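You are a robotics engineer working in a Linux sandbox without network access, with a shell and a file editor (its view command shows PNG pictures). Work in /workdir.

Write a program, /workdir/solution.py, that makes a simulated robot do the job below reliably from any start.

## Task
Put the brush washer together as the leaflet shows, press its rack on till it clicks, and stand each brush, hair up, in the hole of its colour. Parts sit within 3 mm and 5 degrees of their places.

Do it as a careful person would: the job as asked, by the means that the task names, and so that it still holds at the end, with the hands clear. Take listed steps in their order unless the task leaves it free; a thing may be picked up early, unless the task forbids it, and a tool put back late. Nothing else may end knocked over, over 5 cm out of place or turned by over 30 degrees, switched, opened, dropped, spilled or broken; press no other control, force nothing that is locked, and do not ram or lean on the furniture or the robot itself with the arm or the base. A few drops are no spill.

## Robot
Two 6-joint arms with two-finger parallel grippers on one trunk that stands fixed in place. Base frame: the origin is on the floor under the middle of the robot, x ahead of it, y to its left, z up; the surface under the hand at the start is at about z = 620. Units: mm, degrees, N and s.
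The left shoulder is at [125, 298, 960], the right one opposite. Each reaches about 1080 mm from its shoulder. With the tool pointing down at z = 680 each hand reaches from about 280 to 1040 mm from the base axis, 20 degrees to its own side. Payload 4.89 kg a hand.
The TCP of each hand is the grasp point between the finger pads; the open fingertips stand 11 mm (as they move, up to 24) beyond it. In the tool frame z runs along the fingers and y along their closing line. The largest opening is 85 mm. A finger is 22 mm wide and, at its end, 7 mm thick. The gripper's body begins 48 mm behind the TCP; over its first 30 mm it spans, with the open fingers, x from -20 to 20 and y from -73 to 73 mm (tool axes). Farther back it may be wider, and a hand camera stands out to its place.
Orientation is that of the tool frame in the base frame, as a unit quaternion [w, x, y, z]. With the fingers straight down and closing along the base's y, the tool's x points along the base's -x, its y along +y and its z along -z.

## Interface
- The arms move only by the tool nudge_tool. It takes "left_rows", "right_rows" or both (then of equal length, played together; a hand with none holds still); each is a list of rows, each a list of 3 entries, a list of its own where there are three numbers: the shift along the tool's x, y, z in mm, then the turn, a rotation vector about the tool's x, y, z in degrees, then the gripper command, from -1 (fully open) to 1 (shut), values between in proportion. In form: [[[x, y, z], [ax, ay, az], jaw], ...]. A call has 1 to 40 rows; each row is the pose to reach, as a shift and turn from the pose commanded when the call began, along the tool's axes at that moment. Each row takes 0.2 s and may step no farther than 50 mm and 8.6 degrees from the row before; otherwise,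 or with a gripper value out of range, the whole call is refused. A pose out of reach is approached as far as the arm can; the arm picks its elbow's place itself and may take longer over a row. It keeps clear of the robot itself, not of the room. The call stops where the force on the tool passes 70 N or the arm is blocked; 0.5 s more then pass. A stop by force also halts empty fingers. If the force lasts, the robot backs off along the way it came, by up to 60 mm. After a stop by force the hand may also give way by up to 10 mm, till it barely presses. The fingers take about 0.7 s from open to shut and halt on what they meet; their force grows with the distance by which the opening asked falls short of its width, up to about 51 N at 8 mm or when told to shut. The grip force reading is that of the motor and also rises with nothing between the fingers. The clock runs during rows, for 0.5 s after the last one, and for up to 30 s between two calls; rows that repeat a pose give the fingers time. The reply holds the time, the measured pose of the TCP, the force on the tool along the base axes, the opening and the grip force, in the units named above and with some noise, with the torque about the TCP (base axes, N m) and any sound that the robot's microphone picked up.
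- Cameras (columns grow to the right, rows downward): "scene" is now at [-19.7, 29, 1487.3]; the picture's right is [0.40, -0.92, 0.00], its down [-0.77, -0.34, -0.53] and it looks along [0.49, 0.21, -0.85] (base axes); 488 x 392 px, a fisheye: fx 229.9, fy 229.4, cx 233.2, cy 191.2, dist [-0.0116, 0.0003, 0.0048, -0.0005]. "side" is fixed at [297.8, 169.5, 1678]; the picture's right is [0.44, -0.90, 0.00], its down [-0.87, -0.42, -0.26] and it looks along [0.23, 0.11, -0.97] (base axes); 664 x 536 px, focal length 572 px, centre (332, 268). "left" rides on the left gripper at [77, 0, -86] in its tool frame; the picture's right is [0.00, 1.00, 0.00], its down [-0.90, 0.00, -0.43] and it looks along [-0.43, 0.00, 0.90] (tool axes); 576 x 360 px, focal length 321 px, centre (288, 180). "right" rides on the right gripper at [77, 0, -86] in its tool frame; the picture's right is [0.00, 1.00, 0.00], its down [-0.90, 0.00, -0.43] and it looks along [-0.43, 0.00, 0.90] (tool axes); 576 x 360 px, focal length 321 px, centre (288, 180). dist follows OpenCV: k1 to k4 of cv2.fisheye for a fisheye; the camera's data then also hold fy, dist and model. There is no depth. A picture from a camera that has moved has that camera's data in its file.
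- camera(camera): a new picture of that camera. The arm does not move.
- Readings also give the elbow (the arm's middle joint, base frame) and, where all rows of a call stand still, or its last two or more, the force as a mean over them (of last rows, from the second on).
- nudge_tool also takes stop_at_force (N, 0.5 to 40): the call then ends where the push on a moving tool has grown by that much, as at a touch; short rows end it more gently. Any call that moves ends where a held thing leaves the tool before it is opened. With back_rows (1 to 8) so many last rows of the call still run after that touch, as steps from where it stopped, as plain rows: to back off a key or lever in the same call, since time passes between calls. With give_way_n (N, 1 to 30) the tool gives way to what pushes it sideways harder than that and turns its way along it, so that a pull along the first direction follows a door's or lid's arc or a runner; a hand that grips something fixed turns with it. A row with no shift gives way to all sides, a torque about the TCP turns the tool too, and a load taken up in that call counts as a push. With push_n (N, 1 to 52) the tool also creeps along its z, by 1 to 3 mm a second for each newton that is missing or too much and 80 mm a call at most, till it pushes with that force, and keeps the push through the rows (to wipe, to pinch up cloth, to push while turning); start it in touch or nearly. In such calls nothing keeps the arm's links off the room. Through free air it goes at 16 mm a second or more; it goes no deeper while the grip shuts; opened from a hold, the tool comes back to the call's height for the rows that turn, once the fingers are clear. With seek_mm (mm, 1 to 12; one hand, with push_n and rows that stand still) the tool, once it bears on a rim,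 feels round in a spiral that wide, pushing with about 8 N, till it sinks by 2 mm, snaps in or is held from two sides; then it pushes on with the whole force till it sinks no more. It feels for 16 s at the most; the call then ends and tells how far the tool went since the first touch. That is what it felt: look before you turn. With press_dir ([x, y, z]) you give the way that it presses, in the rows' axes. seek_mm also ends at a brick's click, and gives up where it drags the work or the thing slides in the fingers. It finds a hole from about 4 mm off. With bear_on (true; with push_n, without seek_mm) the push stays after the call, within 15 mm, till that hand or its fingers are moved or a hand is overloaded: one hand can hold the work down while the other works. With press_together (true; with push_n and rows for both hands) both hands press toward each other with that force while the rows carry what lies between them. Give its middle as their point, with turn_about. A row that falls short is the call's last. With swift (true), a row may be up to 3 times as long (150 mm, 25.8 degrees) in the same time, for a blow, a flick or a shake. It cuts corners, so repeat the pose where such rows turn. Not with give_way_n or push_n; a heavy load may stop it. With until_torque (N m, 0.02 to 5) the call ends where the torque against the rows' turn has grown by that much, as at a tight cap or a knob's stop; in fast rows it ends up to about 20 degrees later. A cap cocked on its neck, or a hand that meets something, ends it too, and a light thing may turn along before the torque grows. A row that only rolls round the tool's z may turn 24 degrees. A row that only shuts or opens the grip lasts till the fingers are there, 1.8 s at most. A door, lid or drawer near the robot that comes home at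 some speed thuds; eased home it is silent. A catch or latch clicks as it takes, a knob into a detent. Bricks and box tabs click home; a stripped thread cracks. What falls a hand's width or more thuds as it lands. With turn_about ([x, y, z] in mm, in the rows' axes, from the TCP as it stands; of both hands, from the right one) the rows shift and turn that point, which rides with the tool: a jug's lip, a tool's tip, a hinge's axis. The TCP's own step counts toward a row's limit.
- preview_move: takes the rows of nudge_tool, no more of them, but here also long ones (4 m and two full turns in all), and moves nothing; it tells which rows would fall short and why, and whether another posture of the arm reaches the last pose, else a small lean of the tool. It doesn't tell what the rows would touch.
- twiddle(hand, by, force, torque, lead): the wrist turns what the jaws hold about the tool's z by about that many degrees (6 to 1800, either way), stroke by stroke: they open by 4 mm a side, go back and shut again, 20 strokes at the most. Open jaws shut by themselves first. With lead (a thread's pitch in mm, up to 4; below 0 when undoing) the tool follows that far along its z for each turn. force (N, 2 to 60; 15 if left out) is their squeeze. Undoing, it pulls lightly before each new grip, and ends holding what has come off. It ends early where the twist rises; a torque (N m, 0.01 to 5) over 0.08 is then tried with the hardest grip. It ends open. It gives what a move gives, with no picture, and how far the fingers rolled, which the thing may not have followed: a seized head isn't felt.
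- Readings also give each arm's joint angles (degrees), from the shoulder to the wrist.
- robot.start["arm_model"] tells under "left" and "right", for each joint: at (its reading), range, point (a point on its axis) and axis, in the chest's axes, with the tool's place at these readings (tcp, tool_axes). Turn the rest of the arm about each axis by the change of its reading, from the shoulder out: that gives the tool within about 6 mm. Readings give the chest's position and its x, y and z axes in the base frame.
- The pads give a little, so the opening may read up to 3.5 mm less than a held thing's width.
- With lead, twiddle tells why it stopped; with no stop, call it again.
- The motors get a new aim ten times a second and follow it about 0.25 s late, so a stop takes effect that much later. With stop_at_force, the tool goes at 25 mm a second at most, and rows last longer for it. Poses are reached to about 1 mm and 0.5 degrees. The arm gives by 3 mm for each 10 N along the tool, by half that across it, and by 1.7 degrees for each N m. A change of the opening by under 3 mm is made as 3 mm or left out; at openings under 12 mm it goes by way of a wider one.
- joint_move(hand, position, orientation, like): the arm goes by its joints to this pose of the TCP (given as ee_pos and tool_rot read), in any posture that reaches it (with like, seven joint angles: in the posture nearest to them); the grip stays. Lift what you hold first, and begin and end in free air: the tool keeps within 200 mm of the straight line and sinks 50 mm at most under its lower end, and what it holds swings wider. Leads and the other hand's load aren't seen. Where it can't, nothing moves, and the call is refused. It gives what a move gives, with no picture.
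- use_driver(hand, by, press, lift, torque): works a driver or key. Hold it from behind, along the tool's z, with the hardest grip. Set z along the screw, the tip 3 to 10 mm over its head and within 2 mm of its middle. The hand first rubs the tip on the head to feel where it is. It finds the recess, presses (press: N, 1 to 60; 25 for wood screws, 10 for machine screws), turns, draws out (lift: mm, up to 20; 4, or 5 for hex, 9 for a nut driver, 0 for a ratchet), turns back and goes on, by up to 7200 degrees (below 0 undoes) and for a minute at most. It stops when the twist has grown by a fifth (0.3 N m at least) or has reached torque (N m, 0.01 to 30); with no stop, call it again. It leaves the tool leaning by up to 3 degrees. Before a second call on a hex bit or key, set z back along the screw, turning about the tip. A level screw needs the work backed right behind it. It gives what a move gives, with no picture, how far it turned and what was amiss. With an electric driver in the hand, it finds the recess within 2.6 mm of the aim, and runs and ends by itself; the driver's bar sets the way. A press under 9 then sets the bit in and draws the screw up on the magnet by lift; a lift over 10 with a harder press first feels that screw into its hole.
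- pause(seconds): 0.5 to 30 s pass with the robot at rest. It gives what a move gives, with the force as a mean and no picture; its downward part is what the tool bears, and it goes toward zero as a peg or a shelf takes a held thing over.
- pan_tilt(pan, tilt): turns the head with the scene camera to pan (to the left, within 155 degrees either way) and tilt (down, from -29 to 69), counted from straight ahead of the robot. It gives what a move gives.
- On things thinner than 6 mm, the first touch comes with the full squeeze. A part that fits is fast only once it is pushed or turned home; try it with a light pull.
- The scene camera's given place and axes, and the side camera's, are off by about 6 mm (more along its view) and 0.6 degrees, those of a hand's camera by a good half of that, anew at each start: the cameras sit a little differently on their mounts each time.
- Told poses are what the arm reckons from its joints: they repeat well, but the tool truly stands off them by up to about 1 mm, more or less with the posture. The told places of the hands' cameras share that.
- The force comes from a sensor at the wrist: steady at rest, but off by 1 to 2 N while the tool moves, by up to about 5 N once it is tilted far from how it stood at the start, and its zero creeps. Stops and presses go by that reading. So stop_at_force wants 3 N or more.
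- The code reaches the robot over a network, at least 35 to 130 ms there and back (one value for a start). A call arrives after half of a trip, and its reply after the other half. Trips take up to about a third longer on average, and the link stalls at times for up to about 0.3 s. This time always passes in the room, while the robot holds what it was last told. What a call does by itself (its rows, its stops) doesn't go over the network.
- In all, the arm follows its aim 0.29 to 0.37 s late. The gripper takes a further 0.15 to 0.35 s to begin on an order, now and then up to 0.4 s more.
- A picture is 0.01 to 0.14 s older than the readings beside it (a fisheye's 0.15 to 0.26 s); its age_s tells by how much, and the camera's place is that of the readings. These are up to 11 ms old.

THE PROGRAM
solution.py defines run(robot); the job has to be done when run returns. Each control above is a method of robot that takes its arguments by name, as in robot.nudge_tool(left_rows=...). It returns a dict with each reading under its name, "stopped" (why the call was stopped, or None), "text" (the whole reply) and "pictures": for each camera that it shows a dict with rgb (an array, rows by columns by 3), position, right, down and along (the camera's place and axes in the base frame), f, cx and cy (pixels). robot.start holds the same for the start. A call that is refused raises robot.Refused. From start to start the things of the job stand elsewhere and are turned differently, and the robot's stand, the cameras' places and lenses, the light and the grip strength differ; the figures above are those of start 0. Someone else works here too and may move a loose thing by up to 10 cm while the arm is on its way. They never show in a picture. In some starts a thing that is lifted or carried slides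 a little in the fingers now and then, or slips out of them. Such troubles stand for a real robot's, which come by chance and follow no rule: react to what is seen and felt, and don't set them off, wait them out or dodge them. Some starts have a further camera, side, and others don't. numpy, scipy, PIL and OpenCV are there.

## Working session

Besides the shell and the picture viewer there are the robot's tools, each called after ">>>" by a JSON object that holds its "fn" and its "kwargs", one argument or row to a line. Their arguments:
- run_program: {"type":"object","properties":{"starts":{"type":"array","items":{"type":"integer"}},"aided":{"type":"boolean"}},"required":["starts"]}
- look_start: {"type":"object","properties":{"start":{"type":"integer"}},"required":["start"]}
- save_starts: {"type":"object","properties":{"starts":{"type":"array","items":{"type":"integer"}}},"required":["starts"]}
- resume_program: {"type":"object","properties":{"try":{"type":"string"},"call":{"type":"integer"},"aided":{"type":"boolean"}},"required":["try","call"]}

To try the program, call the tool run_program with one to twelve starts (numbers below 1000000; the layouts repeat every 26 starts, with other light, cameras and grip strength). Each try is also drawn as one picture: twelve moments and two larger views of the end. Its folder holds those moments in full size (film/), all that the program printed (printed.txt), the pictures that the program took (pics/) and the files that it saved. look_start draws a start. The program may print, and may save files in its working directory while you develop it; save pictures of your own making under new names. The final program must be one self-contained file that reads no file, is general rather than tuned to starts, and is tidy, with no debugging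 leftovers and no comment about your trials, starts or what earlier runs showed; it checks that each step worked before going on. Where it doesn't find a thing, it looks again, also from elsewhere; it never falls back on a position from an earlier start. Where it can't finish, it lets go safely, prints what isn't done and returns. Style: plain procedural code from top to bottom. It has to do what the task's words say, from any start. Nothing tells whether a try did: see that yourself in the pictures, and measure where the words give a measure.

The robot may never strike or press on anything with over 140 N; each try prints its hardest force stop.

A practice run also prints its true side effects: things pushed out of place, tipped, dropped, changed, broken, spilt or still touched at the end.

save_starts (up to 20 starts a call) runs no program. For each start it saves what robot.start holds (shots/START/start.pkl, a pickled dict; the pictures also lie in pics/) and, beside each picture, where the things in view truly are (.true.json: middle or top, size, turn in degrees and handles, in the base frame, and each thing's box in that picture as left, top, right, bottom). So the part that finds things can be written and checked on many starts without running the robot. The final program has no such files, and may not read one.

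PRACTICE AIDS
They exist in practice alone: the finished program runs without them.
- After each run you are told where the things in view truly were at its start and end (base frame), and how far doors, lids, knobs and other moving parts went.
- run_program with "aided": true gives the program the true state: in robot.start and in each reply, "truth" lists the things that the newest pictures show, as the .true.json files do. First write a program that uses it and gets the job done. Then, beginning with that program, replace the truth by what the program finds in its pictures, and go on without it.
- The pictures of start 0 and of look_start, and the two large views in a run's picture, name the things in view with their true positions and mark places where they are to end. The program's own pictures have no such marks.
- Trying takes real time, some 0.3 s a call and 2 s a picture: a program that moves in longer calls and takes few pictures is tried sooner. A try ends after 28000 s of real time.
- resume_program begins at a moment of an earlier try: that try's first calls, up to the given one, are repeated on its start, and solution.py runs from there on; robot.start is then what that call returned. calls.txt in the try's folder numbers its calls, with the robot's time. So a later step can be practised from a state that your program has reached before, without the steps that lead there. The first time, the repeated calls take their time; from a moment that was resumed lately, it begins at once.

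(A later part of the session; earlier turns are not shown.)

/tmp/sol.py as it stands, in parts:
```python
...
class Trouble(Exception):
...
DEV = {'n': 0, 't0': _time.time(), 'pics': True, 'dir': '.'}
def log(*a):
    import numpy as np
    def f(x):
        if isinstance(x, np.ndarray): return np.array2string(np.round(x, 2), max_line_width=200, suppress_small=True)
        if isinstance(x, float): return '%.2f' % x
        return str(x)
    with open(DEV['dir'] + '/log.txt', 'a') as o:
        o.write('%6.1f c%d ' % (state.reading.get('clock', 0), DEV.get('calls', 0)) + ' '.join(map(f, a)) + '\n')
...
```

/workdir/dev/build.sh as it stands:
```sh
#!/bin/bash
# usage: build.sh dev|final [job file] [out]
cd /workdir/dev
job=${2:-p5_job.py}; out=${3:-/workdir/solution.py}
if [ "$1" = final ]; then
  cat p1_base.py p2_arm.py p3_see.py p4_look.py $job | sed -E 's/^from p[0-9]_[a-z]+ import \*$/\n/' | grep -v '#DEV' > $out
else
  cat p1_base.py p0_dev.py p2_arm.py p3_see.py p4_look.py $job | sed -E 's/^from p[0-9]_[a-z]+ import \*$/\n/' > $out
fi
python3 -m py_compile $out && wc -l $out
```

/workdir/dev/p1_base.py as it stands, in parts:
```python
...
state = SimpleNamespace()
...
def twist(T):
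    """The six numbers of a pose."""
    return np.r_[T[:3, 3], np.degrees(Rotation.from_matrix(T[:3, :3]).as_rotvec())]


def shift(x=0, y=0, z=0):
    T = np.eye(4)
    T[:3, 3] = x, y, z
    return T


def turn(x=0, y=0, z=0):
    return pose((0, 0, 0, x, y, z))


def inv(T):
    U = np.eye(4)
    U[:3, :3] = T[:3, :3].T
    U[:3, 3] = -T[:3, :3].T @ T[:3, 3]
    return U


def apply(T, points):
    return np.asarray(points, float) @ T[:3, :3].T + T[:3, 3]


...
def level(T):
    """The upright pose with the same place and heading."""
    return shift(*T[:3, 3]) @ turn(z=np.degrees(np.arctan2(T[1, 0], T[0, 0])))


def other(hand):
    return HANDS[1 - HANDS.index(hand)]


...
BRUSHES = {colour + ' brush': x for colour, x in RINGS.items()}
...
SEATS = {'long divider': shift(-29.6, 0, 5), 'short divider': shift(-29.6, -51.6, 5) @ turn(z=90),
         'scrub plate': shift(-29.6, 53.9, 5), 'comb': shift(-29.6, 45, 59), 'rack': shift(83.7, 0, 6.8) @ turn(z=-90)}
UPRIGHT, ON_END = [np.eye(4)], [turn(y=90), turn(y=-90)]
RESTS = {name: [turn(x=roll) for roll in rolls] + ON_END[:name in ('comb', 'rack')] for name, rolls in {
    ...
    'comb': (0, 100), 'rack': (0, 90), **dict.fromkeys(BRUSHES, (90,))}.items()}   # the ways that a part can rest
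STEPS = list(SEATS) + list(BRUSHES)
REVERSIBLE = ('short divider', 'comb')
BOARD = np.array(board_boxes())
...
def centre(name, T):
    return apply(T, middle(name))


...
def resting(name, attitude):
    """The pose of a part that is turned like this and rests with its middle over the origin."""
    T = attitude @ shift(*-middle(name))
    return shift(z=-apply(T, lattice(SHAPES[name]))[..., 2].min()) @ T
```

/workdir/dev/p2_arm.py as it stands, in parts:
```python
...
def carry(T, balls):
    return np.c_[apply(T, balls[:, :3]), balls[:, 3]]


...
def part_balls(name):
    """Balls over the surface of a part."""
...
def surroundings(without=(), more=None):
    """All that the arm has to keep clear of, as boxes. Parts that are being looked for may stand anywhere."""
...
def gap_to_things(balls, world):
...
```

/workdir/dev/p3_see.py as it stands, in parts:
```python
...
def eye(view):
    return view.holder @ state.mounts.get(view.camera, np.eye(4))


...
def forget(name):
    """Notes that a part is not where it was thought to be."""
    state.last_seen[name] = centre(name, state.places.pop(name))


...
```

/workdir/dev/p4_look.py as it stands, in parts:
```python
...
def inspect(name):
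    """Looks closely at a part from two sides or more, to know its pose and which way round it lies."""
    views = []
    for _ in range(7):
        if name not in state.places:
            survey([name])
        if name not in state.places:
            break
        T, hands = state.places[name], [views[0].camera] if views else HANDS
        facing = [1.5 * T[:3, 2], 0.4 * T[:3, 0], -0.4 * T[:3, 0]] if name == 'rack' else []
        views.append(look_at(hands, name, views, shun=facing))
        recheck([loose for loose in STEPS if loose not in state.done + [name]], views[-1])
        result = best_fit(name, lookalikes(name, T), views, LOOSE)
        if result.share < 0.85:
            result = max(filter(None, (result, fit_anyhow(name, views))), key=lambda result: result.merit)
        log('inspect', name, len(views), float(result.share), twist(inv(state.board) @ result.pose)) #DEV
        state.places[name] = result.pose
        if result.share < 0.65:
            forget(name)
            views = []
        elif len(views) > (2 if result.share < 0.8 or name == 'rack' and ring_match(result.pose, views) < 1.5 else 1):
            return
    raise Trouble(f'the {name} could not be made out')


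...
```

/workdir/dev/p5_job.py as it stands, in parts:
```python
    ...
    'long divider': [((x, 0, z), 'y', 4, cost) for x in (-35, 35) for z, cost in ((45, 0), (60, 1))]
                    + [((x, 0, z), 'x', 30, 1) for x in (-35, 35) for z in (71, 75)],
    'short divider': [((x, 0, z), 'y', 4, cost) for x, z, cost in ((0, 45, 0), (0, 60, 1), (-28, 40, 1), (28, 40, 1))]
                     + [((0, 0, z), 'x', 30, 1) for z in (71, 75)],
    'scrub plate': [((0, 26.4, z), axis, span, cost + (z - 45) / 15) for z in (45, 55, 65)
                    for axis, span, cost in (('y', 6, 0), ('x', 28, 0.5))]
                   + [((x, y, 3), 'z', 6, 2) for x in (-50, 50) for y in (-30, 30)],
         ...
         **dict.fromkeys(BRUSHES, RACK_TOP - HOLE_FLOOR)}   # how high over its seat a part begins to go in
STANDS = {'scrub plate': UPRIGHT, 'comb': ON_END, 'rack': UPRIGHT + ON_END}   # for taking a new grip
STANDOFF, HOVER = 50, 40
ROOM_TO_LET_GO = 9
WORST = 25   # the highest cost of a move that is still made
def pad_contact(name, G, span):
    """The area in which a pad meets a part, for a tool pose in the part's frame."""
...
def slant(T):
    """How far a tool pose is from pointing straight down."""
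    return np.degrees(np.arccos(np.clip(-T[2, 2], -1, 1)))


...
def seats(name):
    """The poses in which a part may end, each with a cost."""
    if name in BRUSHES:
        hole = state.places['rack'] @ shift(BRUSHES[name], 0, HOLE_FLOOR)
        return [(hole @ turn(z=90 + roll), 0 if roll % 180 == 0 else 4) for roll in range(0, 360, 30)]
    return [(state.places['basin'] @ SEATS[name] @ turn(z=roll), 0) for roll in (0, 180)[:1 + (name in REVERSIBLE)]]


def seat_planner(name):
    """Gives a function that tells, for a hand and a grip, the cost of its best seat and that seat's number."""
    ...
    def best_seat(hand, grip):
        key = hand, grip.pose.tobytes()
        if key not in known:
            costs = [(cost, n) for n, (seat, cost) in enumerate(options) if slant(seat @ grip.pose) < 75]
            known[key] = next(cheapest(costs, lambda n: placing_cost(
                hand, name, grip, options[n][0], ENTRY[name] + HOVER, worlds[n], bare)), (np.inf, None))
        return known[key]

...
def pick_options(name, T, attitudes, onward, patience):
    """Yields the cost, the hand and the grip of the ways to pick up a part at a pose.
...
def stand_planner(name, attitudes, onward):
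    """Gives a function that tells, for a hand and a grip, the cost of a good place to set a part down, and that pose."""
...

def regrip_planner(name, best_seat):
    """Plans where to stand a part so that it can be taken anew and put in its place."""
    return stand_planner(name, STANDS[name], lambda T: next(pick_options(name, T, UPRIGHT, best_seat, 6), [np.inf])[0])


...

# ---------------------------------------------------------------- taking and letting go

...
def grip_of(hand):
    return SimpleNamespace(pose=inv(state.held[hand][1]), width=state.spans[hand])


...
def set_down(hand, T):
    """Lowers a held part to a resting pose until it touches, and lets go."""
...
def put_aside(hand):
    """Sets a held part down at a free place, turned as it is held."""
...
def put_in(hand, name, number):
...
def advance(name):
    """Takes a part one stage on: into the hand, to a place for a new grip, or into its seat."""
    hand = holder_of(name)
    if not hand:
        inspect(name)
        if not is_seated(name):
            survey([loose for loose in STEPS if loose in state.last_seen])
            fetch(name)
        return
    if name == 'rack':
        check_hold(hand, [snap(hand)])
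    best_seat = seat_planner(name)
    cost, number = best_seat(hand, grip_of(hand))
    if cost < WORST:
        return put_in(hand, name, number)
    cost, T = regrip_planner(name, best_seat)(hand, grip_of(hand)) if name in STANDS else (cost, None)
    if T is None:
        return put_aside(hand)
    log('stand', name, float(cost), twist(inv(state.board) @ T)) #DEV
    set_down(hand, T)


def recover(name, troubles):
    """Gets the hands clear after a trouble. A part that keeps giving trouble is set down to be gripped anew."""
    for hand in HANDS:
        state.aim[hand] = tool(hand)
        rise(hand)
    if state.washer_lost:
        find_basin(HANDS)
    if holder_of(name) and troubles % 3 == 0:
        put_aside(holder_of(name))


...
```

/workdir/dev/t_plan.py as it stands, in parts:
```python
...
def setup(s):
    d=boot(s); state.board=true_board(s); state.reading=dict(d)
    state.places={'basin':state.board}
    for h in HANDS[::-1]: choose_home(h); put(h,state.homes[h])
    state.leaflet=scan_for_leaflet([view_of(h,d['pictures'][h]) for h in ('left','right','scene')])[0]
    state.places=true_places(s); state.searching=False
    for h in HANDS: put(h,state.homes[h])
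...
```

```bash
cd /workdir; cat dev/off.py dev/t_plan.py; cat /tmp/t_flat.py; ls runs; ls start0/pics
```

```text
"""offline harness: from off import *"""
import sys,os,pickle,json,glob,time,subprocess
sys.path.insert(0,'/workdir/dev'); sys.path.insert(0,'/tmp')
subprocess.run(['/workdir/dev/build.sh','dev','p5_job.py','/tmp/sol.py'],stdout=subprocess.DEVNULL)
from sol import *
import sol
from mont import mont
np.set_printoptions(precision=2,suppress=True,linewidth=200)
os.makedirs('/tmp/off',exist_ok=True); DEV['dir']='/tmp/off'
for f in glob.glob('/tmp/off/*'): os.remove(f)
def boot(s):
    d=pickle.load(open(f'/workdir/shots/{s}/start.pkl','rb'))
    begin(SimpleNamespace(start=d))
    return d
def truth(s):
    o={}
    for k in (s%26,s):
        for f in glob.glob(f'/workdir/shots/{k}/pics/*.true.json'):
            for t in json.load(open(f))['things']: o[t['name']]=t
    return o
def load(f):
    d=pickle.load(open(f,'rb')); state.reading=d['r']
    h=min(HANDS,key=lambda h:np.linalg.norm(np.array(d['r'][h+'_ee_pos'])-d['pic']['position']))
    return view_of(h,d['pic'])
ALL=list(range(26))+list(range(1001,1021))
def true_board(s):
    t=truth(s)
    if 'brush basin' in t: b=t['brush basin']; return shift(*b['centre'][:2],629)@turn(z=b['yaw']+90)
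    b=t['stippling brush']; return shift(*b['centre'][:2],629)@turn(z=b['yaw']+90)@shift(33,209,0)
TRUE={'basin':'brush basin','comb':'wiper comb','rack':'brush rack','red brush':'flat wash brush','yellow brush':'stippling brush','green brush':'pointed brush'}
import sys; sys.path.insert(0,'/workdir/dev')
from off import *
def true_places(s):
    t=truth(s); P={'basin':true_board(s)}; B=P['basin']
    P['long divider']=B@shift(82,240,3)@turn(z=-90); P['short divider']=B@shift(-5,240,3)@turn(z=90)
    for n,y in (('yellow',-209),('red',-271),('green',-331)): P[n+' brush']=B@shift(-130,y,20)@turn(y=90)
    for n in ('scrub plate','comb','rack'):
        k=t.get(TRUE.get(n,n))
        if not k: continue
        if n=='rack': R=turn(z=k['yaw'])@turn(x=90)
        elif k['tilt']>45: R=turn(z=k['yaw']+90)@turn(x=100)
        else: R=turn(z=k['yaw']+90)
        P[n]=shift(*k['centre'])@R@shift(*-middle(n))
        if n=='rack': P[n]=shift(z=max(0,k['foot_top_z'][1]-(k['centre'][2]+17)))@P[n]
    return P
def put(h,q):
    state.reading[h+'_joint angles']=np.insert(q,2,0); T=chain(h,q)[1]
    x,y,z,w=Rotation.from_matrix(T[:3,:3]).as_quat(); state.reading[h+'_tool_rot']=[w,x,y,z]; state.reading[h+'_ee_pos']=T[:3,3]; state.aim[h]=T
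def setup(s):
    d=boot(s); state.board=true_board(s); state.reading=dict(d)
    state.places={'basin':state.board}
    for h in HANDS[::-1]: choose_home(h); put(h,state.homes[h])
    state.leaflet=scan_for_leaflet([view_of(h,d['pictures'][h]) for h in ('left','right','scene')])[0]
    state.places=true_places(s); state.searching=False
    for h in HANDS: put(h,state.homes[h])
def pidx(h): return next((k for k,q in enumerate(PARKING) if np.abs(q-state.homes[h]).max()<1e-6),'-')
if __name__=='__main__':
  for s in map(int,sys.argv[1:]):
    t0=time.time(); setup(s); o=['homes %s%s lim%d %.0fs'%(pidx('left'),pidx('right'),state.ranges['left'][1,1],time.time()-t0)]
    for name in STEPS:
        t0=time.time()
        if name in state.places:
            bs=seat_planner(name); T=state.places[name]
            r=next(pick_options(name,T,UPRIGHT,bs,40),None)
            if r:
                h,g=r[1]; c,n=bs(h,g)
                o.append('%s %s %.1f(%d/%d%s w%d z%d)'%(name[:3],h[0],r[0],slant(T@g.pose),slant(seats(name)[n][0]@g.pose),'*' if seats(name)[n][1] else '',g.width,apply(g.pose,(0,0,fingertip(g.width)))[2]))
            else:
                rp=regrip_planner(name,bs) if name in STANDS else None; r=rp and next(pick_options(name,T,STANDS[name],rp,8),None)
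                if r:
                    h,g=r[1]; c,S=rp(h,g); c2,(h2,g2)=next(pick_options(name,S,UPRIGHT,bs,40))
                    o.append('%s %s>%s %.1f (%d/%d/%d/%d) @%s'%(name[:3],h[0],h2[0],r[0],slant(T@g.pose),slant(S@g.pose),slant(S@g2.pose),slant(seats(name)[0][0]@g2.pose),apply(inv(state.board),centre(name,S)).round().astype(int)))
                else: o.append(name+' NONE')
            if time.time()-t0>4: o[-1]+=' %.0fs'%(time.time()-t0)
        state.places[name]=seats(name)[0][0]
    print(s,' | '.join(o),flush=True)
import sys; sys.path.insert(0,'/workdir/dev')
from t_plan import *
for s in map(int,sys.argv[1:]):
  setup(s)
  for name,x,y,yaw,roll,z in (('long divider',120,340,20,90,0),('long divider',96,220,90,90,15),('long divider',40,130,100,-90,0),('short divider',40,130,0,90,0),('short divider',-55,240,90,-90,0),('red brush',-60,-150,10,90,0),('scrub plate',20,380,30,-102,0),('scrub plate',20,380,30,132,0),('comb',-130,350,90,100,0),('comb',-130,350,90,-100,0)):
    keep=dict(state.places); state.done=[]
    for n in STEPS[:STEPS.index(name)]: state.places[n]=seats(n)[0][0]
    T=state.places[name]=state.board@shift(x,y,z)@turn(z=yaw)@resting(name,turn(x=roll)); t0=time.time()
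    r=next(ways_to_pick(name),None)
    if r:
        h,g=r[1]; print(s,name,x,y,roll,h,'%.1f'%r[0],'slant %d/%d'%(slant(T@g.pose),slant(g.pose)),'w',g.width,'area',pad_contact(name,g.pose,g.width),'%.0fs'%(time.time()-t0),flush=True)
    else: print(s,name,x,y,roll,'NONE','%.0fs'%(time.time()-t0),flush=True)
    state.places=keep
002_start1
004_start0
005_start1
006_start0
007_start0
008_start0
010_start0
011_start0
011_start3
012_start0
012_start16
012_start3
013_start14
015_start3
016_start0
016_start1
016_start16
016_start7
000_left.json
000_left.png
000_right.json
000_right.png
000_scene.json
000_scene.png
000_side.json
000_side.png
```

```bash
cd /workdir; dev/build.sh dev; time python3 /tmp/t_flat.py 0 1
```

```text
1699 /workdir/solution.py
0 long divider 120 340 90 left 15.1 slant 45/44 w 30 area 27.0 1s
0 long divider 96 220 90 NONE 0s
0 long divider 40 130 -90 NONE 1s
0 short divider 40 130 90 NONE 1s
0 short divider -55 240 -90 left 23.2 slant 35/54 w 30 area 13.5 0s
0 red brush -60 -150 90 NONE 0s
0 scrub plate 20 380 -102 left 12.7 slant 47/54 w 28 area 117.0 3s
0 scrub plate 20 380 132 NONE 0s
0 comb -130 350 100 left 20.7 slant 45/90 w 30 area 22.5 6s
0 comb -130 350 -100 left 20.8 slant 45/90 w 30 area 22.5 5s
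1 long divider 120 340 90 NONE 0s
1 long divider 96 220 90 NONE 0s
1 long divider 40 130 -90 NONE 0s
1 short divider 40 130 90 NONE 0s
1 short divider -55 240 -90 right 21.6 slant 44/45 w 30 area 13.5 0s
1 red brush -60 -150 90 NONE 0s
1 scrub plate 20 380 -102 NONE 0s
1 scrub plate 20 380 132 NONE 0s
1 comb -130 350 100 right 22.0 slant 37/90 w 30 area 31.5 5s
1 comb -130 350 -100 right 21.3 slant 45/90 w 30 area 22.5 5s
real	0m31.763s
user	0m31.395s
sys	0m0.343s
```

View /workdir/start0/pics/000_side.png

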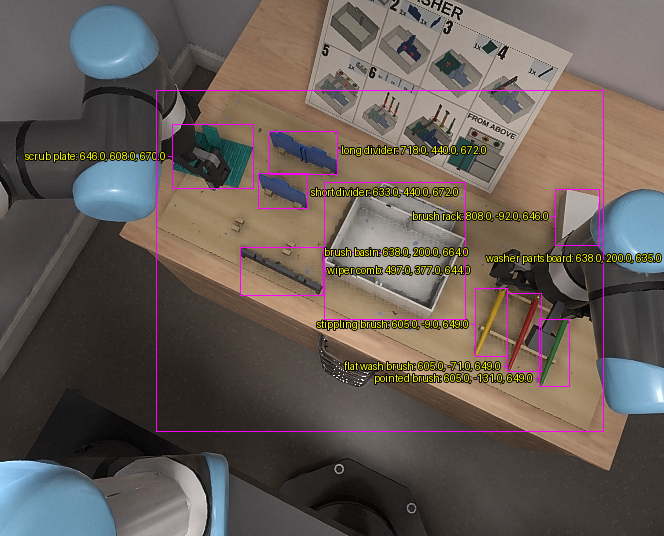

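```bash
cd /workdir; python3 - <<'EOF'
import re
p='dev/p1_base.py'; s=open(p).read()
old=s[s.index("UPRIGHT, ON_END = "):s.index("STEPS = list(SEATS)")]
new='''UPRIGHT, ON_END, FLAT = [np.eye(4)], [turn(y=90), turn(y=-90)], [turn(x=90), turn(x=-90)]
RESTS = {'basin': UPRIGHT, 'long divider': UPRIGHT + FLAT, 'short divider': UPRIGHT + FLAT[:1],
         'scrub plate': UPRIGHT + [turn(x=-102), turn(x=132)], 'comb': UPRIGHT + [turn(x=100)] + ON_END[:1],
         'rack': UPRIGHT + FLAT[:1] + ON_END[:1], **dict.fromkeys(BRUSHES, ON_END[:1])}   # how a part can rest
'''
s=s.replace(old,new); open(p,'w').write(s)

p='dev/p5_job.py'; s=open(p).read()
s=s.replace("""STANDS = {'scrub plate': UPRIGHT, 'comb': ON_END, 'rack': UPRIGHT + ON_END}   # for taking a new grip
""","""STANDS = {'long divider': FLAT, 'short divider': FLAT, 'scrub plate': UPRIGHT, 'comb': ON_END, 'rack': UPRIGHT + ON_END,
          **dict.fromkeys(BRUSHES, ON_END[:1])}   # how a part is set down for its last grip
LIES = {'scrub plate': RESTS['scrub plate'], 'comb': UPRIGHT + [turn(x=100), turn(x=-100)], 'rack': FLAT}   # and before
""")
old=s[s.index("def regrip_planner("):s.index("# ---------------------------------------------------------------- taking and letting go")]
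new='''def planners(name):
    """Yields the attitudes in which a part is set down next, with their planner: for no new grip, for one, for two."""
    stage = UPRIGHT, seat_planner(name)
    yield stage
    for attitudes in [table[name] for table in (STANDS, LIES) if name in table]:
        stage = attitudes, stand_planner(name, attitudes, lambda T, then=stage: next(
            pick_options(name, T, *then, 3), [np.inf])[0])
        yield stage


def ways_to_pick(name):
    """Yields a few ways to pick up a part: first those that take it straight to its place."""
    for stage, patience in zip(planners(name), (40, 8, 2)):
        yield from itertools.islice(pick_options(name, state.places[name], *stage, patience), 4)


'''
s=s.replace(old,new)
old=s[s.index("    best_seat = seat_planner(name)\n    cost, number = best_seat(hand, grip_of(hand))"):s.index("def recover(")]
new='''    for regrips, (_, planner) in enumerate(planners(name)):
        cost, goal = planner(hand, grip_of(hand))
        if cost < WORST * (1 + regrips):
            log('goal', name, regrips, float(cost), twist(inv(state.board) @ goal) if regrips else goal) #DEV
            return set_down(hand, goal) if regrips else put_in(hand, name, goal)
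    put_aside(hand)


'''
s=s.replace(old,new); open(p,'w').write(s)
EOF
cat > dev/t_drop.py <<'EOF'
import sys; sys.path.insert(0,'/workdir/dev')
from t_plan import *
rng=np.random.default_rng(int(sys.argv[1])); names=sys.argv[2].split(',')
def drop(name):
    home=centre(name,state.places[name]); bare=surroundings(without=[name])
    atts=[A for A in RESTS[name] if A is not UPRIGHT[0] or name in('rack','scrub plate')]
    if name in('comb','rack'): atts=[A for A in atts if A is not ON_END[0]]
    for k in range(2000):
        n=rng.integers(len(atts)); A=atts[n]
        d=rng.normal(0,35+k/20,2); c=apply(inv(state.board),home)[:2]+d
        on=(np.abs(c)<BOARD[0,1,:2]).all()
        T=state.board@shift(*c,0 if on else -9)@turn(z=rng.uniform(0,360))@resting(name,A)
        if c[0]>-190 and abs(c[1])<480 and gap_to_things(carry(shift(z=6)@T,part_balls(name)),bare)>1: return T,c,n
for s in map(int,sys.argv[3:]):
  setup(s)
  for name in STEPS:
    if name.split()[0] in names and name in state.places:
      for rep in range(2):
        keep=state.places[name]; T,c,n=drop(name); state.places[name]=T; t0=time.time(); r=None
        for lvl,(stage,pat) in enumerate(zip(planners(name),(40,8,2))):
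            r=next(pick_options(name,T,*stage,pat),None)
            if r: break
        if r:
            h,g=r[1]; print(s,name,c.round().astype(int),'att',n,'lvl',lvl,h,'%.1f'%r[0],'slant %d/%d'%(slant(T@g.pose),slant(g.pose)),'w',g.width,'area',pad_contact(name,g.pose,g.width),'%.0fs'%(time.time()-t0),flush=True)
        else: print(s,name,c.round().astype(int),'att',n,'NONE','%.0fs'%(time.time()-t0),flush=True)
        state.places[name]=keep
    state.places[name]=seats(name)[0][0]
EOF
python3 - <<'EOF'
p='/workdir/dev/t_plan.py'; s=open(p).read()
old=s[s.index("            bs=seat_planner(name); T=state.places[name]"):s.index("            if time.time()-t0>4")]
new='''            T=state.places[name]; r=None
            for lvl,(stage,pat) in enumerate(zip(planners(name),(40,8,2))):
                r=next(pick_options(name,T,*stage,pat),None)
                if r: break
            if r:
                h,g=r[1]; c,S=stage[1](h,g); S=S if lvl else seats(name)[S][0]
                o.append('%s %s%s %.1f(%d/%d w%d)'%(name[:3],h[0],'+'*lvl,r[0],slant(T@g.pose),slant(S@g.pose),g.width))
            else: o.append(name+' NONE')
'''
open(p,'w').write(s.replace(old,new))
EOF
time python3 dev/t_drop.py 0 long,short,scrub,comb,rack,red 0 1 3
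```

```text
0 long divider [147 238] att 1 lvl 1 left 44.8 slant 27/117 w 30 area 15.75 3s
0 long divider [137 272] att 1 lvl 0 left 21.3 slant 44/45 w 30 area 13.5 0s
0 short divider [-63 230] att 0 lvl 0 left 22.3 slant 36/53 w 30 area 13.5 1s
0 short divider [-65 241] att 0 lvl 0 left 21.2 slant 45/44 w 30 area 13.5 0s
0 scrub plate [ -3 429] att 1 lvl 1 left 21.8 slant 47/54 w 28 area 24.75 2s
0 scrub plate [ 51 421] att 2 NONE 18s
0 comb [-109  238] att 0 lvl 1 left 18.7 slant 54/90 w 30 area 58.5 7s
0 comb [-162   96] att 0 lvl 1 right 16.4 slant 37/90 w 30 area 155.25 3s
0 rack [ 126 -296] att 0 lvl 0 left 4.9 slant 0/0 w 34 area 472.5 3s
0 rack [ 151 -244] att 1 lvl 1 right 19.4 slant 36/90 w 62 area 780.75 12s
0 red brush [ -30 -388] att 0 lvl 0 left 10.7 slant 44/45 w 10.5 area 101.25 1s
0 red brush [  75 -335] att 0 lvl 0 left 12.8 slant 35/54 w 10.5 area 110.25 0s
1 long divider [157 250] att 1 lvl 0 right 22.9 slant 35/54 w 30 area 13.5 0s
1 long divider [126 186] att 1 lvl 0 right 24.1 slant 35/54 w 30 area 15.75 0s
1 short divider [-68 239] att 0 lvl 0 right 22.1 slant 36/53 w 30 area 13.5 0s
1 short divider [-11 155] att 0 NONE 1s
1 scrub plate [ 90 315] att 2 NONE 1s
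1 scrub plate [-44 426] att 0 lvl 0 right 3.0 slant 18/18 w 28 area 220.5 0s
1 comb [-160  190] att 0 lvl 1 right 22.0 slant 37/90 w 30 area 31.5 8s
1 comb [-153  192] att 0 lvl 1 right 15.9 slant 54/90 w 30 area 121.5 4s
1 rack [ 270 -404] att 1 lvl 1 right 17.5 slant 35/90 w 62 area 715.5 12s
1 rack [ 159 -393] att 0 lvl 0 right 4.8 slant 0/0 w 34 area 472.5 1s
1 red brush [ -12 -394] att 0 lvl 0 right 12.1 slant 35/54 w 10.5 area 117.0 0s
1 red brush [ -95 -355] att 0 lvl 1 right 22.2 slant 9/99 w 10.5 area 114.75 3s
3 long divider [133 251] att 0 lvl 0 right 15.1 slant 45/44 w 30 area 27.0 0s
3 long divider [143 257] att 0 lvl 1 right 33.0 slant 9/99 w 30 area 38.25 2s
3 short divider [-38 164] att 0 NONE 1s
3 short divider [-45 325] att 0 lvl 0 right 20.9 slant 54/35 w 30 area 9.0 0s
3 scrub plate [ 73 424] att 0 lvl 0 right 4.9 slant 8/8 w 6 area 544.5 1s
3 scrub plate [ 86 389] att 0 lvl 0 right 1.8 slant 0/0 w 28 area 225.0 0s
3 comb [-151  162] att 0 lvl 1 right 13.9 slant 45/90 w 30 area 193.5 3s
3 comb [-163  191] att 0 lvl 1 right 16.0 slant 45/90 w 30 area 157.5 10s
3 rack [-122 -439] att 0 lvl 0 right 4.9 slant 0/0 w 34 area 472.5 2s
3 rack [ -24 -418] att 0 lvl 0 right 4.8 slant 0/0 w 34 area 472.5 2s
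3 red brush [ -38 -169] att 0 lvl 0 right 11.5 slant 44/45 w 10.5 area 101.25 1s
3 red brush [ -24 -147] att 0 lvl 0 right 11.1 slant 53/36 w 10.5 area 83.25 0s
real	1m48.367s
user	1m55.239s
sys	0m0.306s
```

```bash
cd /workdir; python3 - <<'EOF'
p='dev/p5_job.py'; s=open(p).read()
s=s.replace("""                    + [((x, 0, z), 'x', 30, 1) for x in (-35, 35) for z in (71, 75)],
""","""                    + [((x, 0, z), 'x', 30, 1) for x in (-35, 35) for z in (71, 75)]
                    + [((0, y, 32.4), 'z', 65, 0) for y in (-2.1, 2.1)],
""")
s=s.replace("""                     + [((0, 0, z), 'x', 30, 1) for z in (71, 75)],
""","""                     + [((0, 0, z), 'x', 30, 1) for z in (71, 75)]
                     + [((x, y, 32.4), 'z', 65, 0) for x in (-30, 30) for y in (-2.1, 2.1)],
""")
open(p,'w').write(s)
p='dev/p4_look.py'; s=open(p).read()
s=s.replace("""        state.places[name] = result.pose
        if result.share < 0.65:
            forget(name)""","""        state.places[name] = unrolled(result.pose) if name in BRUSHES else result.pose
        if result.share < 0.65:
            forget(name)""")
open(p,'w').write(s)
p='dev/p1_base.py'; s=open(p).read()
s=s.replace('''def other(hand):''','''def unrolled(T):
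    """The pose rolled about its z so that its y is level."""
    return T @ turn(z=np.degrees(np.arctan2(-T[2, 1], -T[2, 0])))


def other(hand):''')
open(p,'w').write(s)
EOF
time python3 dev/t_drop.py 1 long,short 0 1 3 5 7 16; dev/build.sh dev
```

```text
0 long divider [156 200] att 0 NONE 4s
0 long divider [155 179] att 0 lvl 1 left 22.1 slant 0/90 w 65 area 128.25 2s
0 short divider [-63 231] att 0 lvl 0 left 21.8 slant 45/44 w 30 area 13.5 2s
0 short divider [124 239] att 0 lvl 0 left 21.3 slant 45/44 w 30 area 13.5 0s
1 long divider [153 247] att 0 lvl 0 right 15.9 slant 45/44 w 30 area 27.0 0s
1 long divider [119 304] att 1 NONE 2s
1 short divider [110 244] att 0 lvl 1 right 48.5 slant 45/90 w 65 area 13.5 2s
1 short divider [-64 234] att 0 lvl 0 right 21.1 slant 45/44 w 30 area 13.5 0s
3 long divider [140 217] att 0 lvl 1 right 22.4 slant 0/90 w 65 area 128.25 3s
3 long divider [152 289] att 1 lvl 0 right 22.5 slant 44/45 w 30 area 13.5 0s
3 short divider [-85 238] att 0 lvl 1 right 35.6 slant 0/90 w 65 area 67.5 5s
3 short divider [-55 321] att 0 lvl 1 right 34.4 slant 0/90 w 65 area 67.5 7s
5 long divider [133 190] att 0 lvl 0 right 19.1 slant 36/53 w 30 area 13.5 1s
5 long divider [139 233] att 1 NONE 2s
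5 short divider [128 140] att 0 NONE 2s
5 short divider [148 199] att 0 lvl 0 right 20.8 slant 54/35 w 30 area 9.0 0s
7 long divider [141 272] att 0 lvl 1 left 22.3 slant 0/90 w 65 area 128.25 6s
7 long divider [142 276] att 1 lvl 0 left 21.3 slant 44/45 w 30 area 13.5 1s
7 short divider [-42 320] att 0 lvl 0 left 20.8 slant 54/35 w 30 area 9.0 0s
7 short divider [-54 350] att 0 lvl 1 left 34.4 slant 0/90 w 65 area 67.5 5s
16 long divider [154 244] att 1 lvl 0 left 21.3 slant 44/45 w 30 area 13.5 1s
16 long divider [124 272] att 0 lvl 1 left 27.9 slant 18/90 w 65 area 47.25 8s
16 short divider [-56 254] att 0 NONE 2s
16 short divider [-53 228] att 0 NONE 1s
1708 /workdir/solution.py
real	1m4.268s
user	0m58.690s
sys	0m0.521s
```

>>> {"fn": "run_program", "kwargs": {
  "starts": [0,1,7,16]
}}

```text
start 0: the program ran to its end; ended at 1282 s after 462 calls; force stops 0; side effects: washer flat brush is still touched; picture: runs/017_start0/film.png
truly, at the start (base frame, mm): long divider middle [718.0, 440.0, 672.0], turned 180.0 degrees; short divider middle [633.0, 440.0, 672.0], turned -90.0 degrees; scrub plate middle [646.0, 608.0, 670.0], turned -171.0 degrees; wiper comb middle [497.0, 377.0, 644.0], turned 179.0 degrees; flat wash brush middle [605.0, -71.0, 649.0], turned -90.0 degrees; stippling brush middle [605.0, -9.0, 649.0], turned -90.0 degrees; pointed brush middle [605.0, -131.0, 649.0], turned -90.0 degrees; brush rack middle [808.0, -92.0, 646.0], turned 12.0 degrees; brush basin middle [638.0, 200.0, 664.0], turned -90.0 degrees; washer parts board middle [638.0, 200.0, 635.0], turned -90.0 degrees
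truly, at the end (base frame, mm): long divider middle [586.0, 191.0, 674.0], turned -84.0 degrees; short divider middle [591.0, 143.0, 674.0], turned -85.0 degrees; scrub plate middle [580.0, 248.0, 675.0], turned -85.0 degrees; wiper comb middle [581.0, 238.0, 702.0], turned 96.0 degrees; flat wash brush middle [664.0, 154.0, 942.0], turned 39.0 degrees; stippling brush middle [606.0, -9.0, 649.0], turned -90.0 degrees; pointed brush middle [606.0, -131.0, 649.0], turned -90.0 degrees; brush rack middle [697.0, 205.0, 667.0], turned -84.0 degrees; brush basin middle [615.0, 197.0, 664.0], turned -84.0 degrees; washer parts board middle [638.0, 200.0, 635.0], turned -90.0 degrees; brush washer leaflet middle [925.0, 284.0, 753.0], turned -93.0 degrees; top plan chest drawer middle [720.0, 200.0, 532.0], slid to 0.0 (shut 0.0, open 613.0)
truly, parts that move: top plan chest drawer slides from 0 (shut) to 613 (open) mm: 0 at the start, 0 to 0 on the way, 0 at the end; second plan chest drawer slides from 0 (shut) to 613 (open) mm: 0 at the start, 0 to 0 on the way, 0 at the end; third plan chest drawer slides from 0 (shut) to 613 (open) mm: 0 at the start, 0 to 0 on the way, 0 at the end
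Trying again, since the scrub plate slipped out of the fingers.
Trying again, since the red brush did not go in.
Trying again, since the rack was not where it had been.
Trying again, since the basin was not found.
Trying again, since the basin was not found.
Trying again, since the basin was not found.
Trying again, since the basin was not found.
Trying again, since the basin was not found.
Trying again, since the basin was not found.
Trying again, since the basin was not found.
Trying again, since the basin was not found.
Not done: the red brush could not be put in its place

start 1: the program ran to its end; ended at 1594 s after 569 calls; force stops 0; side effects: washer fan brush is still touched; picture: runs/017_start1/film.png
truly, at the start (base frame, mm): long divider middle [718.0, 240.0, 672.0], turned 180.0 degrees; short divider middle [633.0, 240.0, 672.0], turned -90.0 degrees; scrub plate middle [663.0, 375.0, 670.0], turned -90.0 degrees; wiper comb middle [481.0, 226.0, 644.0], turned -27.0 degrees; flat wash brush middle [605.0, -271.0, 649.0], turned -90.0 degrees; stippling brush middle [605.0, -209.0, 649.0], turned -90.0 degrees; pointed brush middle [605.0, -331.0, 649.0], turned -90.0 degrees; brush rack middle [825.0, -344.0, 644.0], turned 46.0 degrees; brush washer leaflet middle [939.0, 49.0, 753.0], turned -89.0 degrees; brush basin middle [638.0, 0.0, 664.0], turned -90.0 degrees; washer parts board middle [638.0, 0.0, 635.0], turned -90.0 degrees
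truly, at the end (base frame, mm): long divider middle [588.0, -2.0, 674.0], turned -90.0 degrees; short divider middle [587.0, -51.0, 674.0], turned -91.0 degrees; scrub plate middle [589.0, 53.0, 675.0], turned -90.0 degrees; wiper comb middle [589.0, 44.0, 702.0], turned -90.0 degrees; flat wash brush middle [698.0, 55.0, 740.0], turned -79.0 degrees; stippling brush middle [635.0, 45.0, 908.0], turned -157.0 degrees; pointed brush middle [605.0, -331.0, 649.0], turned -90.0 degrees; brush rack middle [701.0, -1.0, 667.0], turned -90.0 degrees; brush basin middle [618.0, -1.0, 664.0], turned -90.0 degrees; washer parts board middle [638.0, 0.0, 635.0], turned -90.0 degrees; brush washer leaflet middle [939.0, 49.0, 753.0], turned -89.0 degrees; top plan chest drawer middle [719.0, 0.0, 532.0], slid to 0.0 (shut 0.0, open 613.0)
truly, parts that move: top plan chest drawer slides from 0 (shut) to 613 (open) mm: 0 at the start, 0 to 0 on the way, 0 at the end; second plan chest drawer slides from 0 (shut) to 613 (open) mm: 0 at the start, 0 to 0 on the way, 0 at the end; third plan chest drawer slides from 0 (shut) to 613 (open) mm: 0 at the start, 0 to 0 on the way, 0 at the end
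Trying again, since the scrub plate slipped out of the fingers.
Trying again, since the yellow brush did not go in.
Trying again, since the yellow brush did not go in.
Trying again, since the yellow brush touched something over its place.
Trying again, since the yellow brush did not go in.
Trying again, since the rack was not where it had been.
Trying again, since the basin was not found.
Trying again, since the basin was not found.
Trying again, since the basin was not found.
Trying again, since the basin was not found.
Trying again, since the basin was not found.
Not done: the yellow brush could not be put in its place

start 7: the program ran to its end; ended at 1583 s after 572 calls; force stops 0; side effects: washer flat brush is still touched; picture: runs/017_start7/film.png
truly, at the start (base frame, mm): long divider middle [818.0, 340.0, 672.0], turned 180.0 degrees; short divider middle [733.0, 340.0, 672.0], turned -90.0 degrees; scrub plate middle [798.0, 518.0, 670.0], turned 6.0 degrees; wiper comb middle [618.0, 326.0, 644.0], turned -120.0 degrees; flat wash brush middle [705.0, -171.0, 649.0], turned -90.0 degrees; stippling brush middle [705.0, -109.0, 649.0], turned -90.0 degrees; pointed brush middle [705.0, -231.0, 649.0], turned -90.0 degrees; brush rack middle [940.0, -212.0, 643.0], turned 141.0 degrees; brush basin middle [738.0, 100.0, 664.0], turned -90.0 degrees; washer parts board middle [738.0, 100.0, 635.0], turned -90.0 degrees
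truly, at the end (base frame, mm): long divider middle [776.0, 6.0, 674.0], turned -154.0 degrees; short divider middle [732.0, -16.0, 674.0], turned 27.0 degrees; scrub plate middle [826.0, 31.0, 675.0], turned -154.0 degrees; wiper comb middle [818.0, 27.0, 702.0], turned -154.0 degrees; flat wash brush middle [732.0, 89.0, 928.0], turned 159.0 degrees; stippling brush middle [685.0, -121.0, 652.0], turned -114.0 degrees; pointed brush middle [704.0, -231.0, 649.0], turned -90.0 degrees; brush rack middle [828.0, -94.0, 667.0], turned -154.0 degrees; brush basin middle [791.0, -20.0, 664.0], turned -154.0 degrees; washer parts board middle [737.0, 99.0, 635.0], turned -90.0 degrees; brush washer leaflet middle [1046.0, 128.0, 753.0], turned -91.0 degrees; top plan chest drawer middle [819.0, 100.0, 532.0], slid to 0.0 (shut 0.0, open 613.0)
truly, parts that move: top plan chest drawer slides from 0 (shut) to 613 (open) mm: 0 at the start, 0 to 0 on the way, 0 at the end; second plan chest drawer slides from 0 (shut) to 613 (open) mm: 0 at the start, 0 to 0 on the way, 0 at the end; third plan chest drawer slides from 0 (shut) to 613 (open) mm: 0 at the start, 0 to 0 on the way, 0 at the end
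Trying again, since the comb slipped out of the fingers.
Trying again, since the red brush did not go in.
Trying again, since the red brush did not go in.
Trying again, since the red brush did not go in.
Trying again, since the rack was not where it had been.
Trying again, since the basin was not found.
Trying again, since the basin was not found.
Trying again, since the basin was not found.
Trying again, since the basin was not found.
Trying again, since the basin was not found.
Trying again, since the basin was not found.
Not done: the red brush could not be put in its place

start 16: the program ran to its end; ended at 1573 s after 420 calls; force stops 0; side effects: none; picture: runs/017_start16/film.png
truly, at the start (base frame, mm): long divider middle [301.0, 714.0, 672.0], turned -135.0 degrees; short divider middle [241.0, 653.0, 672.0], turned -45.0 degrees; scrub plate middle [167.0, 770.0, 670.0], turned -45.0 degrees; wiper comb middle [78.0, 785.0, 640.0], turned 132.0 degrees; flat wash brush middle [583.0, 273.0, 649.0], turned -45.0 degrees; stippling brush middle [540.0, 317.0, 649.0], turned -45.0 degrees; pointed brush middle [626.0, 231.0, 649.0], turned -45.0 degrees; brush rack middle [755.0, 254.0, 646.0], turned 22.0 degrees
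truly, at the end (base frame, mm): long divider middle [395.0, 465.0, 674.0], turned -45.0 degrees; short divider middle [430.0, 430.0, 674.0], turned 135.0 degrees; scrub plate middle [355.0, 504.0, 675.0], turned -45.0 degrees; wiper comb middle [361.0, 498.0, 702.0], turned 135.0 degrees; flat wash brush middle [583.0, 273.0, 649.0], turned -45.0 degrees; stippling brush middle [540.0, 317.0, 649.0], turned -45.0 degrees; pointed brush middle [626.0, 231.0, 649.0], turned -45.0 degrees; brush rack middle [751.0, 257.0, 704.0], turned 105.0 degrees; dryer switch middle [565.0, -733.0, 798.0], slid to 0.0 (shut 0.0, open 12.0); brush washer leaflet middle [661.0, 688.0, 753.0], turned -51.0 degrees; hair dryer middle [548.0, -773.0, 778.0], turned -135.0 degrees
truly, parts that move: top plan chest drawer slides from 0 (shut) to 613 (open) mm: 0 at the start, 0 to 0 on the way, 0 at the end; second plan chest drawer slides from 0 (shut) to 613 (open) mm: 0 at the start, 0 to 0 on the way, 0 at the end; third plan chest drawer slides from 0 (shut) to 613 (open) mm: 0 at the start, 0 to 0 on the way, 0 at the end; dryer switch slides from 0 (shut) to 12 (open) mm: 0 at the start, 0 to 0 on the way, 0 at the end
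Trying again, since the rack slipped out of the fingers.
Trying again, since the rack was no longer where it had been.
Trying again, since the rack was no longer where it had been.
Trying again, since the rack was no longer where it had been.
Trying again, since the rack was no longer where it had been.
Trying again, since the rack was no longer where it had been.
Trying again, since the rack was no longer where it had been.
Trying again, since the rack was no longer where it had been.
Trying again, since the rack was no longer where it had been.
Trying again, since the rack was no longer where it had been.
Not done: the rack could not be put in its place
```

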